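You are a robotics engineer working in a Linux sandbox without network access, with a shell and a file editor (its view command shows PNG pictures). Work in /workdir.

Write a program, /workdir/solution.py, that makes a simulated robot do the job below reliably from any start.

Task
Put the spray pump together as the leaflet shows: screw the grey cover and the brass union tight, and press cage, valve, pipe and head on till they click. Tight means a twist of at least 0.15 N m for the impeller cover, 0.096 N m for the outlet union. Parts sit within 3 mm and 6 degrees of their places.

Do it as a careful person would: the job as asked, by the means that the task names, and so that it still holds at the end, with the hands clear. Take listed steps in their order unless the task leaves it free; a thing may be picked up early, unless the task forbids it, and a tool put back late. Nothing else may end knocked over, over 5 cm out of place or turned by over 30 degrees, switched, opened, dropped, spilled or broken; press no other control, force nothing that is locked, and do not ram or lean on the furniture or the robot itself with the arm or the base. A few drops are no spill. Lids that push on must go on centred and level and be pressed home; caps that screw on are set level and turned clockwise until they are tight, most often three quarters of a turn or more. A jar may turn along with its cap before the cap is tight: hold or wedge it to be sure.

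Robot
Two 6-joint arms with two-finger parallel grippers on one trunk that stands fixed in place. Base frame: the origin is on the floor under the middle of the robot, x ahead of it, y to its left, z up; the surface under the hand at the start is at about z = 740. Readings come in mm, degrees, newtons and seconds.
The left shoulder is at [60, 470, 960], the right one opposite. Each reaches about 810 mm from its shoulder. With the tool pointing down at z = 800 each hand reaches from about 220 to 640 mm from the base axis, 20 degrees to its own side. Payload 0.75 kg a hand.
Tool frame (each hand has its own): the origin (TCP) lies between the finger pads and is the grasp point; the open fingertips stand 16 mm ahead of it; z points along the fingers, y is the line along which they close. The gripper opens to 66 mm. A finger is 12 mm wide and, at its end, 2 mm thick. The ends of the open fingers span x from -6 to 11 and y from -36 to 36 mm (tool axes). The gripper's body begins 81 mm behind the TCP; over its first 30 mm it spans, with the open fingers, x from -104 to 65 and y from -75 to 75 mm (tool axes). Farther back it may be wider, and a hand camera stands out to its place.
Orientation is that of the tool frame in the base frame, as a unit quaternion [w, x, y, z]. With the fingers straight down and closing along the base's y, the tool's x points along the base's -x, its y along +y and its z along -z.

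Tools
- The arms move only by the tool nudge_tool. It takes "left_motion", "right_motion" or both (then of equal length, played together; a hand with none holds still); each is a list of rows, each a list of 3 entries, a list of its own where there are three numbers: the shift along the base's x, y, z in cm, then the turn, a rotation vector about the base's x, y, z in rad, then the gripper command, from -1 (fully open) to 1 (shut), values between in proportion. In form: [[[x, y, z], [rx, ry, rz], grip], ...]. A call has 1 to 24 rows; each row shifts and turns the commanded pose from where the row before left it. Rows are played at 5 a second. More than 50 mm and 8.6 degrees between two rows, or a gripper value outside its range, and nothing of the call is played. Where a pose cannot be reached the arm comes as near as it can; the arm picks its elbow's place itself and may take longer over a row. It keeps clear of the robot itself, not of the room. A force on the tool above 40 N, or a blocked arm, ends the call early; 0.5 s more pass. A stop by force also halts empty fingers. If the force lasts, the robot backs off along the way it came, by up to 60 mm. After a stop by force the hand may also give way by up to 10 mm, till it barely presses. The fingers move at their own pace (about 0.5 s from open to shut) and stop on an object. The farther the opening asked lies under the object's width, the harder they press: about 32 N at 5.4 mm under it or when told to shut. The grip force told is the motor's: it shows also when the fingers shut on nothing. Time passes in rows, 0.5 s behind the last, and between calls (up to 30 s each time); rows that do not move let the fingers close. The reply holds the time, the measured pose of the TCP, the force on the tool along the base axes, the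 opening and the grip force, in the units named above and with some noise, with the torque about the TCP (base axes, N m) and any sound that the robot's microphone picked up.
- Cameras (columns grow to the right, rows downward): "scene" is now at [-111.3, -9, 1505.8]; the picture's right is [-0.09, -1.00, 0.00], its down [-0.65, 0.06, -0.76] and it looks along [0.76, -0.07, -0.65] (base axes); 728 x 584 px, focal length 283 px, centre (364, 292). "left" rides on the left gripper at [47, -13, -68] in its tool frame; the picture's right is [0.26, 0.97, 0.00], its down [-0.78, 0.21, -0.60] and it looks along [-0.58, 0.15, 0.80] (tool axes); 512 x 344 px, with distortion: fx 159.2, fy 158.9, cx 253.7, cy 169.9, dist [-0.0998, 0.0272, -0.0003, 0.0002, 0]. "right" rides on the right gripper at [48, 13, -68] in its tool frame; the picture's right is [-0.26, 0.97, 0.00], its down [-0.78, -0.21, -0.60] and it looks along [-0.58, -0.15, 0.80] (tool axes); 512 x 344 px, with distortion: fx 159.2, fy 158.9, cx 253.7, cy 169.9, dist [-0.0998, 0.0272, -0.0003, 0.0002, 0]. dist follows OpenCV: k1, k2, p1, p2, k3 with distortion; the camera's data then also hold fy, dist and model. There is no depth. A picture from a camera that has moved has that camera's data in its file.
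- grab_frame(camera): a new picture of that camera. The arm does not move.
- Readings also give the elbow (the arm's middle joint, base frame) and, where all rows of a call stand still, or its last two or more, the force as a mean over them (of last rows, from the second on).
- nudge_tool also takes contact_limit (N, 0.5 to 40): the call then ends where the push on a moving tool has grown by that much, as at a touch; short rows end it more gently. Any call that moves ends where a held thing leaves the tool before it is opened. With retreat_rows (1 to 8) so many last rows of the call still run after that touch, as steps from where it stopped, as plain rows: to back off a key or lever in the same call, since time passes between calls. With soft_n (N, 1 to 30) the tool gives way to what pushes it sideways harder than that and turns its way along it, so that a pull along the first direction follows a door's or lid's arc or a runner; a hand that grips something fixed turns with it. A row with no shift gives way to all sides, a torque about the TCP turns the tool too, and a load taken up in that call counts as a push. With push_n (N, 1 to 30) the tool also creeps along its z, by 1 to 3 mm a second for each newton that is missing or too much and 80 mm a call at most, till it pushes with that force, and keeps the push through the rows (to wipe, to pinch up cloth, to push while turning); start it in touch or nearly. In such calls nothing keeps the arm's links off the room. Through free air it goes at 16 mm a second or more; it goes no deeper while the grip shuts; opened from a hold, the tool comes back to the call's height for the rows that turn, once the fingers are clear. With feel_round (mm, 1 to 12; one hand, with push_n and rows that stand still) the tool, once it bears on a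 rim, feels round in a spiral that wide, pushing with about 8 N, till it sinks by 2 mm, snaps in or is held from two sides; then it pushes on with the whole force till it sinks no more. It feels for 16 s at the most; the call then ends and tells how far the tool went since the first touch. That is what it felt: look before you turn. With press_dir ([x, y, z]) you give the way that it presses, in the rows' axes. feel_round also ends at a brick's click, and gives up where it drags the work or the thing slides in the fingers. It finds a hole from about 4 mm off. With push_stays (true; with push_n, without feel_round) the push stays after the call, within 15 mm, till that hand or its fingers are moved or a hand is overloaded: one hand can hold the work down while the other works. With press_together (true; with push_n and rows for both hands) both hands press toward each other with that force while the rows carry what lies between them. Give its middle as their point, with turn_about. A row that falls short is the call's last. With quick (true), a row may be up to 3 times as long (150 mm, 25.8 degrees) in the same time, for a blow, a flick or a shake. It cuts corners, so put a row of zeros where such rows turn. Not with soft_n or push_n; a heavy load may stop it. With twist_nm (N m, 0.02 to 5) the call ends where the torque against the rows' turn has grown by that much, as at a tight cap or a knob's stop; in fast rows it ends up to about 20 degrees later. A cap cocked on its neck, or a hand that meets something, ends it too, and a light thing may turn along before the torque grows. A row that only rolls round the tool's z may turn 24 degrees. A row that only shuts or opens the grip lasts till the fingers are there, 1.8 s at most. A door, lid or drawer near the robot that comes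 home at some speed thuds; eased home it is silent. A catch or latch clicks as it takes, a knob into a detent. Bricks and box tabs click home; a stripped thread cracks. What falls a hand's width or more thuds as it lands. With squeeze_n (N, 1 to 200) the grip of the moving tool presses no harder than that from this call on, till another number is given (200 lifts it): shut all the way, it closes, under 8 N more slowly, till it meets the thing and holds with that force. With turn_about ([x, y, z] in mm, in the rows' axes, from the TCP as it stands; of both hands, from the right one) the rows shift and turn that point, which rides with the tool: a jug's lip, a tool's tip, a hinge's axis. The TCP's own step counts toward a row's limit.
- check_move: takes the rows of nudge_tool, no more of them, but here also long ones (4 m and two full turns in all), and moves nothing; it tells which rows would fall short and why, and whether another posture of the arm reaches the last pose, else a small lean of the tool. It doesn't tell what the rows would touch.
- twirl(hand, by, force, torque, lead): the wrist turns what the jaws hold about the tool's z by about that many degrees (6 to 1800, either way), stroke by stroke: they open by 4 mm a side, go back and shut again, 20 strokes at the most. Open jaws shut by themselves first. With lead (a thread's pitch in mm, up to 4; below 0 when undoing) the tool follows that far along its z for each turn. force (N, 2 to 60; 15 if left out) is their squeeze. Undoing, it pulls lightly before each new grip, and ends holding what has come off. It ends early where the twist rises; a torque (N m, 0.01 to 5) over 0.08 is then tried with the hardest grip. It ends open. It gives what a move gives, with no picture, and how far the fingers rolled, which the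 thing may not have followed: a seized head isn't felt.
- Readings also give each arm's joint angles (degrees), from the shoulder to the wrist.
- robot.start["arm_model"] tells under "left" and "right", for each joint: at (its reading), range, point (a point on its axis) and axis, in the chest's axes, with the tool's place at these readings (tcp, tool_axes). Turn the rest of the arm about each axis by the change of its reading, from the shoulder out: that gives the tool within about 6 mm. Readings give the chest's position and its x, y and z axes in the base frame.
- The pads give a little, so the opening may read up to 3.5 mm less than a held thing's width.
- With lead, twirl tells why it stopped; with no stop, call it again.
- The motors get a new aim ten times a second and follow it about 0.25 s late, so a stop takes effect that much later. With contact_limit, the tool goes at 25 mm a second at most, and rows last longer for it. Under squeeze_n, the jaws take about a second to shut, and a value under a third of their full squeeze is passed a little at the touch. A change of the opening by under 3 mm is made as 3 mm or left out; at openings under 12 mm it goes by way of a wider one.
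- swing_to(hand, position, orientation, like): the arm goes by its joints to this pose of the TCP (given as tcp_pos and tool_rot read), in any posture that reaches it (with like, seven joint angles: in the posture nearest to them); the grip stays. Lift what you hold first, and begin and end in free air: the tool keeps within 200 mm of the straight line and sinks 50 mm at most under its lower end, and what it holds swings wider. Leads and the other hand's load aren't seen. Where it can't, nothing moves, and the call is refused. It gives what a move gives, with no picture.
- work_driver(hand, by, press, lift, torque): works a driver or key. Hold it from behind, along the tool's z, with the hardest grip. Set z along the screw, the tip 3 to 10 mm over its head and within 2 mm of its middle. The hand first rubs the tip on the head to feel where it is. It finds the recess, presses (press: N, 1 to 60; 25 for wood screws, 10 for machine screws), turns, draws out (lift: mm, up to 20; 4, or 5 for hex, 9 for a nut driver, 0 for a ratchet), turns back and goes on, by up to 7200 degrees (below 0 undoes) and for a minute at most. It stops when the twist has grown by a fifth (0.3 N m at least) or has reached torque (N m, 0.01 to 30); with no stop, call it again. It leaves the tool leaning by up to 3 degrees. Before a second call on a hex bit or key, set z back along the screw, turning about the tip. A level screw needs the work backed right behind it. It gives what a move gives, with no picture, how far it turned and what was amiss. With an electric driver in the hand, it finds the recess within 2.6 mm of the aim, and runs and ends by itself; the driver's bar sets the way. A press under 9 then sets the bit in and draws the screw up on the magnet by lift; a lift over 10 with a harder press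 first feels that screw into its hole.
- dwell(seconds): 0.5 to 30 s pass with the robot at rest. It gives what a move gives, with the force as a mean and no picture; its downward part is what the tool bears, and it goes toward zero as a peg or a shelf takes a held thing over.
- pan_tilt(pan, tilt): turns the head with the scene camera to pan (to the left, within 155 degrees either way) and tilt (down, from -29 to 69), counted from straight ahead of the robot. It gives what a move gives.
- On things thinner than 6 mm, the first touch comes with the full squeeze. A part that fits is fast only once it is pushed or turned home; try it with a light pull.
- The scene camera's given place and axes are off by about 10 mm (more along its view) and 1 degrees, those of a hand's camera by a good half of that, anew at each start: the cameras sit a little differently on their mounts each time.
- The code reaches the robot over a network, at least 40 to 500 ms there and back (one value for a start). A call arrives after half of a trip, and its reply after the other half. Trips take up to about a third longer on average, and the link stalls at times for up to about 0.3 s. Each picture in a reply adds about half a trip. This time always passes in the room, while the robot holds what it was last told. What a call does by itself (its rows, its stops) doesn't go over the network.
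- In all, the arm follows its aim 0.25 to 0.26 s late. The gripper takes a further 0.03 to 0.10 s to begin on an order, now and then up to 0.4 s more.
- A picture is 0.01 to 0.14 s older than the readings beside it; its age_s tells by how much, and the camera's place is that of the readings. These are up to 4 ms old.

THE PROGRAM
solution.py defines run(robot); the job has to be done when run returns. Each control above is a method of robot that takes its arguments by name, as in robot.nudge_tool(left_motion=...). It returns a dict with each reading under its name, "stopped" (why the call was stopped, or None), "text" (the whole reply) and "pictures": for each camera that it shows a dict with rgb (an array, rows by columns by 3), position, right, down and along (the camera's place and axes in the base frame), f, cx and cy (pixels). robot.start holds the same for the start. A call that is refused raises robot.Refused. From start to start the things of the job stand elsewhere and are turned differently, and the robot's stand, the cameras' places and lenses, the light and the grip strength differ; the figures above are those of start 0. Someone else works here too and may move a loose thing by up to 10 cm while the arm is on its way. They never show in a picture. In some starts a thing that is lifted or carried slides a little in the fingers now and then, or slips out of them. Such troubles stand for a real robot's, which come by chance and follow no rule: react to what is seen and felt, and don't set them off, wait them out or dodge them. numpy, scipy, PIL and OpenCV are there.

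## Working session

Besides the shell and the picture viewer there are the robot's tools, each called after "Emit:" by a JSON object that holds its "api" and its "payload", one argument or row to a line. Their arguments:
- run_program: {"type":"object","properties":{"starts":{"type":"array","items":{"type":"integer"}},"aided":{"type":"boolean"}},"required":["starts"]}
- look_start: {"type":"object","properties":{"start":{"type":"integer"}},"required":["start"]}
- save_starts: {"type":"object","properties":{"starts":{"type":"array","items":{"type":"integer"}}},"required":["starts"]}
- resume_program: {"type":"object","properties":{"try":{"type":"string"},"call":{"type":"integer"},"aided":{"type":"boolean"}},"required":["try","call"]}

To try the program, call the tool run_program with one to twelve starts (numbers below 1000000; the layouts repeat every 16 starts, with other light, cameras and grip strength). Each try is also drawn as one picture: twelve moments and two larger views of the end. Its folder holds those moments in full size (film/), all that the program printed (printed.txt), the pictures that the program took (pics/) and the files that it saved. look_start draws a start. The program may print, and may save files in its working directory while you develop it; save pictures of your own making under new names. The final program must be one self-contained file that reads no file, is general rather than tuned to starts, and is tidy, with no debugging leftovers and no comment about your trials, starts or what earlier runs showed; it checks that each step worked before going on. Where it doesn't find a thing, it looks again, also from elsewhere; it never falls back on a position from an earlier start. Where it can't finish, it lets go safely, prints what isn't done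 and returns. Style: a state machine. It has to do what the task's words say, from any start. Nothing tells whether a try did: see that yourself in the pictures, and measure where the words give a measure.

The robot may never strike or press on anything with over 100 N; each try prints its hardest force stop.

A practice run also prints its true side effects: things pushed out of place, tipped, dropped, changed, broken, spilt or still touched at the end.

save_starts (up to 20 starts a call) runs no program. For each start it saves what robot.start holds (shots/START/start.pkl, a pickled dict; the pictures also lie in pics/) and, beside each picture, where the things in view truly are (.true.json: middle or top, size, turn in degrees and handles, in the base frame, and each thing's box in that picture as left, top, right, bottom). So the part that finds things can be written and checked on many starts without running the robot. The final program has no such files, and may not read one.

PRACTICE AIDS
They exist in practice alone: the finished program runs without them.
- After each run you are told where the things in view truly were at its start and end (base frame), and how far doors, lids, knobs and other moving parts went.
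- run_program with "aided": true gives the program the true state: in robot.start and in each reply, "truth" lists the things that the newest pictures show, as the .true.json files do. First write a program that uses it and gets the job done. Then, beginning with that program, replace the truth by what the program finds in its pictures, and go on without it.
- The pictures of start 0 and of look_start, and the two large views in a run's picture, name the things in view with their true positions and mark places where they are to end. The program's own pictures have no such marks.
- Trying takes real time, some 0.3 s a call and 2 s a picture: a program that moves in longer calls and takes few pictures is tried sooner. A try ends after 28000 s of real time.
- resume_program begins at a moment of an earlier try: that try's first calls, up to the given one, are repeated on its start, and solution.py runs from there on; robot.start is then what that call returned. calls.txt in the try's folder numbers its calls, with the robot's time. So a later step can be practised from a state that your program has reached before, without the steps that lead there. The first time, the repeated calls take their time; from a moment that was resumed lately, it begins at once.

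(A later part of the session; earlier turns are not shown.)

```bash
cd /workdir; cat src/f_plan.py; cat dev/harness.py
```

```text
# ------------------------------------------------------------------ the pump as the leaflet shows it

# Where a part is taken, and its width there. The rubber seal stays round if it is taken by its wall, at that radius,
# and foam if the fingers only close to a set opening. Heavy parts lie deeper in the fingers. Some grips only serve to
# turn a part over. The body is taken by its neck, or by the cover once that is on.
Grip = namedtuple("Grip", "height width x wall opening depth seats", defaults=[0.0, 0.0, 0.0, 0.0, True])
GRIPS = {"body": [Grip(60.5, 38.4, x=NECK), Grip(63.5, 52.2, x=NECK)],
         "impeller": [Grip(43, 8.4), Grip(10, 15.4, seats=False)],
         "seal": [Grip(4.8, 5.6, wall=22.6)],
         "cover": [Grip(28, 17.4), Grip(6, 52.2, seats=False)],
         "blue ring": [Grip(8.5, 41.4, opening=38.2)],
         "white ring": [Grip(7.5, 42, opening=38.5)],
         "cage": [Grip(22, 49.6)],
         "union": [Grip(16, 25, depth=3)],
         "valve": [Grip(20, 21.2)],
         "pipe": [Grip(44, 17)],
         "head": [Grip(25.5, 37.8), Grip(8, 15.6, seats=False)]}

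# The steps in their order. A part goes on the body's axis at x, led by the part that it is "on". Its foot enters its
# seat at one height, stops by itself at the next and is home at the last. Fingertips can press on its shoulder.
Seat = namedtuple("Seat", "x on entry stop home fixing shoulder")
Shoulder = namedtuple("Shoulder", "height opening")
SEATS = {"impeller": Seat(NECK, "body", 38.5, 16, 16, None, Shoulder(31, 15)),
         "seal": Seat(NECK, "body", 62.7, 52.2, 52.2, None, Shoulder(3, 44)),
         "cover": Seat(NECK, "body", 62.7, 60, 55.5, "screw", None),
         "blue ring": Seat(NECK, "cover", 95, 68, 68, None, Shoulder(13, 27)),
         "white ring": Seat(NECK, "cover", 95, 81.5, 81.5, None, Shoulder(11.3, 27)),
         "cage": Seat(NECK, "cover", 93, 69, 68, "click", Shoulder(31, 20)),
         "union": Seat(OUTLET, "body", 55, 53, 47, "screw", None),
         "valve": Seat(OUTLET, "union", 81, 78, 69, "click", Shoulder(28.4, 13)),
         "pipe": Seat(OUTLET, "valve", 109, 98, 97, "click", Shoulder(56, 12)),
         "head": Seat(OUTLET, "pipe", 165, 163, 153, "click", Shoulder(30, 16))}

# Where the fingertips go to turn a part, its width there, its turn till it is home, the push (N) that keeps the body
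# from turning along, and the twist (N m) to end with, which leaves a margin for the wrist's own friction.
Thread = namedtuple("Thread", "height width turn push twist")
THREADS = {"cover": Thread(3.5, 52.2, 725, 15, 0.42), "union": Thread(13.5, 25, 1075, 10, 0.3)}

# For setting a part down to take it anew: the tilt at which it is let go and the one at which it then rests.
LANDINGS = {"impeller": [(74, 74)], "seal": [(0, 0), (45, 0)], "cover": [(0, 0), (45, 0), (122, 122)],
            "blue ring": [(0, 0), (45, 0)], "white ring": [(0, 0), (45, 0)], "cage": [(0, 0), (25, 0), (90, 90)],
            "union": [(90, 90)], "valve": [(0, 0), (12, 0), (90, 90)], "pipe": [(90, 90)], "head": [(0, 0), (65, 62), (84, 62)]}

# Where both arms reach the pump well: the place of the body's neck, and the body's heading.
BENCH, BENCH_HEADING = np.array([305.0, 22.0, TABLE]), -85


# ------------------------------------------------------------------ planning

PAD = np.array([3.0, 0.0, 12.0])
SIGHT = unit([-0.3, 0.0, 1.0])
CLEARANCE, RELEASE = 16.0, 9.0
TOOL_TURNS = [(slant, tool_axes(spin, slant)) for slant in range(-170, 190, 10) for spin in range(0, 360, 15)]
FINE_TURNS = [(slant, tool_axes(spin, slant)) for slant in range(-176, 184, 4) for spin in range(0, 360, 8)]

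# A way to take a part: the slant is the tool's angle to the part's axis. Unless it is direct, the part is set down again.
Hold = namedtuple("Hold", "cost arm grip slant tool direct", defaults=[True])
Setting = namedtuple("Setting", "cost tool")
NO_SETTING = Setting(math.inf, None)


def cheapest(options):
    return sorted(options, key=lambda option: option[0])


def grip_point(arm, grip):
    """Where the axis of a held part passes the pads, in the tool's frame. The seal lies to the camera's side."""
    return PAD + [0, arm.sign * grip.wall, -grip.depth]


def about_pad(R):
    """A turn of the tool about the middle of its pads."""
    return pose(R, PAD - R @ PAD)


def wide_open(grip):
    return min(grip.width + CLEARANCE, 3 * grip.width, FULL_GAP)


class Planner:
    """Chooses poses and ways that the arms can reach without touching anything."""

    def __init__(self, world):
        self.world = world

    def obstacles(self, arm, *but):
        carried = (arm, self.world.held(arm) or arm)
        return [part for part in self.world.known() if part.holder not in carried and part not in but]

    def room(self, points, parts, floor=TABLE):
        """The least distance of points from the table, the wall, the robot's base plate and the given parts."""
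        least = min((points[:, 2] - floor).min(), (points[:, 1] + 590).min(),
                    np.maximum(points[:, 0] - 200, points[:, 2] - 840).min())
        for part in parts:
            if np.linalg.norm(points - part.middle, axis=1).min() < part.height / 2 + (95 if part.name == "body" else 50):
                least = min(least, part.distance(points, part.pose))
        return min(least, Solid.HALO - 1)

    def hand_room(self, T, gap, parts, floor=TABLE):
        """The room that the fingers and, with a wider margin, the hand's body have at a pose."""
        fingers, body = hand_points(round(min(gap, FULL_GAP)))
        return min(self.room(apply(T, fingers), parts, floor), self.room(apply(T, body), parts, floor) - 6)

    def strain(self, arm, T):
        """How ill a tool pose suits the arm: infinite beyond its reach, and high where the leaflet may stand."""
        q = arm.joints_for(T, margin=3)
        if q is None:
            return math.inf
        near_limit = np.maximum(0, 15 - np.minimum(q - JOINT_LOW, JOINT_HIGH - q)).sum()
        too_far = (apply(T, hand_points(FULL_GAP)[1]) @ [1, 0, -0.36]).max() + 0.36 * TABLE - 680
        return (max(0, 70 - q[2]) ** 2 / 100 + near_limit / 3 + abs(q[3]) / 60 + abs(q[5]) / 120 + max(0, 30 - q[4]) / 4
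                + max(0, too_far) / 2)

    def way(self, arm, T):
        """Joint angles along a way to a pose, over whatever stands between."""
        goal, load, parts = arm.joints_for(T, margin=-2), self.world.held(arm), self.obstacles(arm)
        if goal is None:
            raise Trouble("a pose is out of reach")
        points = np.vstack([*hand_points(round(max(arm.gap, arm.opening))), *([apply(load.local, load.rims)] if load else [])])

        def room_at(q):
            return self.room(apply(arm.forward(q), points), parts, TABLE + 25)

        def raised(q, by):
            above = arm.joints_for(shifted(arm.forward(q), by * UP))
            return q - [0, by / 9, 0, 0, 0, 0] if above is None else above

        at_ends, ways = [room_at(arm.q), room_at(goal)], []
        for first, last in ((0, 0), (40, 0), (0, 40), (40, 40), (90, 40), (40, 90), (90, 90), (150, 150), (220, 220)):
            corners = [arm.q, raised(arm.q, first), raised(goal, last), goal]
            path = [q for a, b in zip(corners, corners[1:]) if norm(b - a) > 0.01 for q in arm.joint_path(b, a)] or [goal]
            wanted = np.minimum(20, np.minimum(at_ends[0] - 1 + 4 * np.arange(len(path)), at_ends[1] - 1 + 4 * np.arange(len(path))[::-1]))
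            ways.append(((wanted - [room_at(q) for q in path]).max(), path))
            if ways[-1][0] <= 0:
                break
        return cheapest(ways)[0][1]

    def views(self, arm, target, distance, count, slope=0, across=(0, 0, 0)):
        """Tool poses, with their costs, from which the hand camera has a point in clear sight from sides that differ.

        Views are preferred that slope so far from the vertical, and that look across the given direction.
        """
        found, chosen = [], []
        for turn, lean, roll in itertools.product((-40, 0, 40), (-15, 0, 15, 30, 45), (-70, 0, 70)):
            R = tool_axes(arm.bearing(target) + turn, lean, roll)
            T = pose(R, target - R @ (SIGHT * distance + arm.mount[:3, 3]))
            cost = self.strain(arm, T) + abs(angle_between(R @ SIGHT, -UP) - slope) / 15 + 40 * (R @ SIGHT @ across) ** 2
            if cost < math.inf and self.hand_room(T, FULL_GAP, self.obstacles(arm), TABLE + 25) > 12:
                found.append(Setting(cost, T))
        for _ in range(min(count, len(found))):
            chosen.append(min(found, key=lambda view: view.cost + sum(
                max(0, 40 - angle_between(view.tool[:3, :3] @ SIGHT, other.tool[:3, :3] @ SIGHT)) / 5 for other in chosen)))
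        return chosen

    def holds(self, arm, part, at, failed=(), turns=TOOL_TURNS):
        """The best way to take a part that is at a pose, for each grip and slant. Ways that failed are shunned."""
        tilt, others, best = angle_between(at[:3, 2], UP), self.obstacles(arm, part), {}
        frame = at[:3, :3] if part.name == "body" else turn_onto(UP, at[:3, 2]) @ rot_z(heading_of(at[:3, 2]) if tilt > 5 else 0)
        floor = min(apply(at, part.rims)[:, 2].min(), BOARD)
        grips = [GRIPS["body"][self.world.parts["cover"].done]] if part.name == "body" else GRIPS[part.name]
        for grip, (index, (slant, R)) in itertools.product(grips, enumerate(turns)):
            R, key = frame @ R, (grip, index if part.name == "body" else slant)
            T = pose(R, apply(at, [grip.x, 0, grip.height]) - R @ grip_point(arm, grip))
            if grip.wall and at[2, 3] > BOARD + 6:
                # With the outer finger lower, the inner one scrapes over the peg and does not ride up over the seal.
                T = T @ about_pad(from_rotvec([-0.21 * arm.sign, 0, 0]))
                R = T[:3, :3]
            if abs(R[2, 1]) > 0.52 or R[2, 2] > -0.35 or (grip.wall and abs(slant) > 50):
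                continue
            fingers = hand_points(round(grip.width) + 2)[0]
            sunk = max(0, floor + 1 - apply(T, fingers)[:, 2].min())
            T = shifted(T, sunk * UP)
            before = shifted(T, 22 * unit(UP - R[:, 2]))
            cost = max(self.strain(arm, T), self.strain(arm, shifted(T, 35 * UP))) + sunk
            cost += 12 * abs(R[2, 1]) + 60 * max(0, abs(R[2, 1]) - 0.35, R[2, 2] + 0.45)
            cost += sum(8 * math.exp(-np.degrees(norm(to_rotvec(R @ U[:3, :3].T))) / 40) for U in failed)
            if part.name == "body":
                cost += 6 * abs(R[:, 0] @ at[:3, 0]) + (slant / 11) ** 2
            if grip.wall:
                cost += 0.7 * abs(slant) + (tilt > 9) * (apply(at, part.rims)[:, 2].max() - apply(T, PAD)[2])
            if sunk > 5 or cost >= best.get(key, NO_SETTING).cost or part.distance(apply(T, fingers), at) < 0:
                continue
            room = min(self.hand_room(U, wide_open(grip), others, floor - 8) for U in (T, before))
            cost += max(0, 8 - room) + 3 * max(0, -room) + max(0, BOSS + 7 - apply(T, hand_points(FULL_GAP)[1])[:, 2].min()) / 2
            if room > -4 and self.hand_room(T, grip.width, [], floor) > 0 and cost < best.get(key, NO_SETTING).cost:
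                best[key] = Hold(cost, arm, grip, slant, T)
        return list(best.values())

    def setting(self, arm, part, local, width, at):
        """The best tool pose that brings a part, held at local, to a pose; a round part may be spun about its axis."""
        options, best, others = [], NO_SETTING, self.obstacles(arm, part)
        for spin in (0,) if part.name == "body" else range(0, 360, 10):
            T = at @ pose(rot_z(spin)) @ inverse(local)
            if T[2, 2] < -0.2:
                options.append(Setting(max(self.strain(arm, T), self.strain(arm, shifted(T, 45 * UP))), T))
        for cost, T in cheapest(options):
            if cost >= best.cost:
                break
            room = self.hand_room(T, width + RELEASE, others, TABLE - 1)
            if room > 0 and cost + max(0, 4 - room) < best.cost:
                best = Setting(cost + max(0, 4 - room), T)
        return best

    def seating(self, arm, part, local, grip):
        """The best tool pose for letting a part go at its seat. One that is not fixed may drop the last bit."""
        seat, best, width = SEATS[part.name], NO_SETTING, grip.width
        if grip.wall:
            return self.setting(arm, part, local, width, pose(p=self.world.body.point(seat.entry + 6, seat.x)))
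        for drop in (0,) if seat.fixing else (1, 4, 7, 11, 15):
            height = (seat.stop if seat.fixing == "screw" else seat.home) + drop
            if drop / 2 < best.cost and height < seat.entry - 1:
                cost, T = self.setting(arm, part, local, width, pose(p=self.world.body.point(height, seat.x)))
                best = cheapest([best, Setting(cost + drop / 2, T)])[0]
        return best

    def peep(self, arm, T, point):
        """A tool pose near the given one from which the held part and the fingers do not hide a point."""
        ray = unit(PAD - arm.mount[:3, 3])
        clear = T[:3, :3] @ unit(np.cross([0, 1, 0], ray))
        for lift in (0, 15, 30):
            lacking = 26 - (point - apply(T, PAD) - lift * UP) @ clear
            U = shifted(T, lift * UP - unit(clear * [1, 1, 0]) * np.clip(lacking, 0, 45))
            if self.strain(arm, U) < math.inf and self.hand_room(U, arm.gap, self.obstacles(arm)) > 10:
                return U
        return T

    def spare_spot(self, arm, part):
        """A free place on the table that an arm reaches well."""
        others = self.obstacles(arm, part)
        spots = [np.array([x, -arm.sign * y, TABLE]) for x in (330, 360, 390) for y in range(150, 400, 30)]
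        return min(spots, key=lambda spot: norm(spot[:2] - [380, -arm.sign * 220]) + sum(
            3 * max(0, (150 if other.name == "body" else 100) - norm((other.middle - spot)[:2])) for other in others))

    def landings(self, arm, part):
        """Poses at which a part may be set down, each with the cost of going on from there."""
        if part.name == "body":
            turns = [(off, rot_z(BENCH_HEADING + off)) for off in range(-180, 180, 10)]
            return [Setting(abs(off) / 4 + 15 * (abs(off) > 20), pose(R, BENCH - R[:, 0] * NECK)) for off, R in turns]
        spot, found = self.spare_spot(arm, part), []

        def lying(tilt, heading):
            R = rot_z(heading) @ rot_y(tilt)
            return pose(R, spot - R[:, 2] * [1, 1, 0] * part.height / 2 - UP * (part.rims @ R[2]).min())

        for tilt, rest in LANDINGS[part.name]:
            for heading in range(0, 360, 30) if tilt else (0,):
                onward = [hold.cost + self.slant_cost(part, hold) for hold in self.holds(arm, part, lying(rest, heading))]
                found.append(Setting(12 + min(onward, default=math.inf) + abs(tilt - rest) / 5, lying(tilt, heading)))
        return found

    @staticmethod
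    def slant_cost(part, hold):
        """A slanted tool sees the seat less well, and presses less well."""
        if abs(hold.slant) > 70 or not hold.grip.seats:
            return math.inf
        presses = SEATS[part.name].fixing == "click"
        return (hold.slant / (12 if hold.slant > 0 else 14)) ** 2 + presses * max(0, abs(hold.slant) - 30) * 0.7

    def choose(self, part, failed):
        """How to take a part: so that it can go to its seat, or else so that it can be set down more handily."""
        for turns in (TOOL_TURNS, FINE_TURNS):
            holds = cheapest(hold for arm in self.world.arms for hold in self.holds(arm, part, part.pose, failed, turns))
            if len(holds) > 2:
                break
        best = Hold(math.inf, None, None, None, None)
        for hold in [] if part.name == "body" else cheapest(hold._replace(cost=hold.cost + self.slant_cost(part, hold)) for hold in holds):
            if hold.cost < best.cost:
                cost = hold.cost + self.seating(hold.arm, part, inverse(hold.tool) @ part.pose, hold.grip).cost
                best = cheapest([best, hold._replace(cost=cost)])[0]
        for arm in self.world.arms:
            own = [hold for hold in holds if hold.arm is arm]
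            for onward, at in cheapest(self.landings(arm, part)) if own and own[0].cost + 14 < best.cost else ():
                for hold in itertools.takewhile(lambda hold: hold.cost + onward < best.cost, own):
                    cost = hold.cost + onward + self.setting(arm, part, inverse(hold.tool) @ part.pose, hold.grip.width, at).cost
                    best = cheapest([best, hold._replace(cost=cost, direct=False)])[0]
        if best.arm is None:
            part.dead_ends.append(part.middle)
            raise Trouble("there is no way to take it")
        return best

    def laying(self, arm, part, width):
        """The best tool pose for setting the held part down; failing that, it keeps its attitude."""
        spot, best = self.spare_spot(arm, part), NO_SETTING
        for onward, at in cheapest(self.landings(arm, part)):
            if onward < best.cost:
                cost, T = self.setting(arm, part, part.local, width, at)
                best = cheapest([best, Setting(onward + cost, T)])[0]
        if best.tool is None:
            turn = rot_z(arm.bearing(spot) - arm.bearing(part.middle))
            return pose(turn, spot - turn @ part.middle) @ arm.pose
        return best.tool

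    def from_above(self, arm, part, point, gap):
        """The best turn of a tool that points straight down at a point, with one finger on a tilted part's high side."""
        options = [pose(tool_axes(heading), point + TIPS * UP) for heading in range(0, 360, 15)]
        others = self.obstacles(arm, part)
        return min(options, key=lambda T: self.strain(arm, T) + max(0, 8 - self.hand_room(T, gap, others))
                   + 40 * abs(T[:3, 0] @ part.axis))[:3, :3]
"logging wrapper round sol.Job; writes log.txt / log.pkl / trace.pkl / checkpoints in the try's folder"
import sys,pickle,os,re,time,traceback; sys.path.insert(0,'/workdir/dev')
from viz import *
import sol
class Count:
    def __init__(s,robot): s.r=robot; s.n=0; s.g=0; s.start=robot.start; s.Refused=robot.Refused; s.tr={}; s.last=None; s.eat(robot.start); s.note=None
    def eat(s,r):
        for t in r.get('truth',[]) or []:
            if t['name'] in NAMES: s.tr[NAMES[t['name']]]=dict(t,n=s.n)
    def __getattr__(s,k):
        def f(**kw):
            s.n+=1; s.g+=k=='grab_frame'; r=getattr(s.r,k)(**kw); s.eat(r); s.last=r
            x=[l for l in r['text'].split('\n') if not re.match(r'(left|right)[_ ]|time|chest|head pan|truth|stops so far|\s*$',l)]
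            if k!='grab_frame' and (x or r['stopped']) and s.note: s.note('    !',k,r['stopped'] or '',' | '.join(x)[:150])
            return r
        return f
def relink(J,rb):
    J.robot=J.world.robot=rb
    for a in J.world.arms: a.robot=rb
def run(robot,resume=None,first=None):
    rb=Count(robot); log=[]; trace=[]; out=open('log.txt','w'); t0=time.process_time()
    if resume:
        J,rb.n,tr=pickle.load(open(resume,'rb')); rb.tr={**tr,**rb.tr}; relink(J,rb)
    else: J=Job(rb)
    W=J.world; H=J.hands
    def note(*a): print('[%d]'%rb.n,*a,file=out,flush=True)
    rb.note=note
    def rel(p):
        t=rb.tr.get(p.name); b=rb.tr.get('body'); s=''
        if p.local is None: return 'unknown'
        c=p.point(TH[p.name]/2)
        if p.name!='body' and W.body.local is not None and norm((c-W.body.point(0,SEATS[p.name].x))[:2])<30:
            x=SEATS[p.name].x; s='est%s/%.0f'%(c-W.body.point(TH[p.name]/2,x),p.tilt)
            if t and b: s+=' true%s/%d'%(np.array(t['centre'])-np.r_[b['centre'][:2],740+TH[p.name]/2]-rot_z(b['yaw'])[:,0]*x,t['tilt'])
        else:
            s='est%s/%.0f/%.0f'%(c.round(),p.tilt,heading_of(p.pose[:3,0] if p.name=='body' else p.axis))
            if t: s+=' true%s/%d/%d'%(np.array(t['centre']),t['tilt'],t['yaw'] if p.name=='body' else wrap(t['yaw']-90))
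        return s+('(old)' if t and rb.n-t['n']>3 else '')
    def wrapm(cls,name,after=None,before=None):
        f0=getattr(cls,name)
        def f(s,*a,**k):
            if before: before(s,*a,**k)
            r=f0(s,*a,**k)
            if after: after(r,s,*a,**k)
            return r
        f.__name__=name; setattr(cls,name,f)
    def snapped(p,s,arm,blank=True):
        log.append(dict(n=rb.n,g=rb.g,truth=rb.last.get('truth'),side=arm.side,gap=arm.gap,mount=arm.mount.copy(),q=arm.q,cam=arm.camera,fits={},parts={q.name:q.pose for q in W.known()},shot={k:v for k,v in rb.last['pictures'][arm.side].items() if k!='rgb'}))
    wrapm(World,'snap',snapped)
    def rated(r,s,pic,part,fit):
        old=log[-1]['fits'].get(part.name)
        if old is None or r>old[4]: log[-1]['fits'][part.name]=(fit.pose,fit.agreement,fit.size,fit.surprise,r)
    wrapm(World,'rating',rated)
    see0=World.see
    def see(s,arm,pic,p,*a):
        T=p.local.copy(); r=see0(s,arm,pic,p,*a); d=norm(apply(T,UP*p.height/2)-apply(p.local,UP*p.height/2)); t=angle_between(T[:3,2],p.local[:3,2])
        if a and a[0] and (d>3 or t>5): note('  jump',p.name,'%.1f/%.0f'%(d,t),rel(p),fits(p))
        return r
    World.see=see
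    def fits(*ps): return ' '.join('%s %.2f/%.0f/%.1f'%(p.name[:4],*log[-1]['fits'][p.name][1:4]) for p in ps if p.name in log[-1]['fits'])
    wrapm(World,'see_fingers',lambda r,s,a: r or note('  fingers NOT seen',a.side))
    wrapm(World,'adopt',lambda r,s,arm,pic,p,*a,**k: note('  adopt',p.name,rel(p)))
    wrapm(World,'refind',lambda r,s,arm,pic,p,*a,**k: r or note('  unseen',p.name,fits(p)))
    wrapm(Planner,'choose',lambda h,s,p,f: note('  hold',h.arm.side,'slant',h.slant,'cost %.0f'%h.cost,'direct' if h.direct else 'stage',h.grip.height))
    def inhand(p): return 'pad%s axis%s'%(apply(inverse(p.local),PAD),(p.local[:3,2]*57).round())
    wrapm(Hands,'take',lambda r,s,p,h: note('  took gap',h.arm.gap,'F',h.arm.push,inhand(p),fits(p)))
    wrapm(Hands,'check_hold',lambda r,s,a,g,*o: note('  held gap',a.gap,'F',a.push,rel(W.held(a)),inhand(W.held(a)),fits(W.held(a),*o)))
    wrapm(Hands,'approach',lambda r,s,a,T,**k: r and note('  touch F',np.array(a.read('wrist_force')),'short by',a.pose[:3,3]-T[:3,3]))
    wrapm(Hands,'tighten',lambda r,s,a,p,w: note('  tighten',r,'q5 %.0f'%a.q[5]))
    wrapm(Arm,'press',lambda r,a,f,at,**k: f and note('    press',f,np.array(a.read('wrist_force')),a.pose[:3,3]))
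    play0=Arm.play
    def play(a,aims,**k):
        e=dict(side=a.side,who=sys._getframe(1).f_code.co_name+'<'+sys._getframe(2).f_code.co_name,c0=a.command.copy(),q0=a.q_read.copy(),droop=a.droop.copy(),t0=a.readings['time'],cmds=[q-a.offset+a.droop for q in aims[-1:]],p0=a.pose)
        r=play0(a,aims,**k); e.update(n=rb.n,q1=a.q_read.copy(),t1=a.readings['time'],p1=a.pose,F=np.array(a.read('wrist_force')),M=np.array(a.read('moment')),gap=a.gap,stop=r,goal=sys._getframe(1).f_locals.get('T')); trace.append(e); return r
    Arm.play=play
    def state(name):
        f0=getattr(Job,name)
        def f(s):
            if name=='next_step':
                relink(J,None); W.arms[0].readings.pop('pictures',None); pickle.dump((J,rb.n,rb.tr),open('ck_%d.pkl'%rb.n,'wb')); relink(J,rb)
                pickle.dump(log,open('log.pkl','wb')); pickle.dump(trace,open('trace.pkl','wb'))
            else: note(name.upper(),J.part.name,rel(J.part) if name in('assess','recover') else 't=%.0f cpu=%.0f'%(W.arms[0].readings['time'],time.process_time()-t0))
            try: return f0(s)
            except (Trouble,rb.Refused) as e: note('TROUBLE',name,e); raise
            except Exception: note('TROUBLE BUG',traceback.format_exc()); raise
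        f.__name__=name; setattr(Job,name,f)
    for n in 'prepare survey next_step locate assess accept fetch set_down insert screw unscrew push recover check_base finish'.split(): state(n)
    if resume: Job.prepare=first or (lambda s:s.next_step)
    try: J.run()
    except Exception: note(traceback.format_exc()); raise
    finally: pickle.dump(log,open('log.pkl','wb')); pickle.dump(trace,open('trace.pkl','wb'))
```

```bash
cd /workdir; cp -r src src_054; du -sh runs; df -h /workdir | tail -1
```

```text
4.6G	runs
/dev/vda        252G  6.0G   76G   8% /
```

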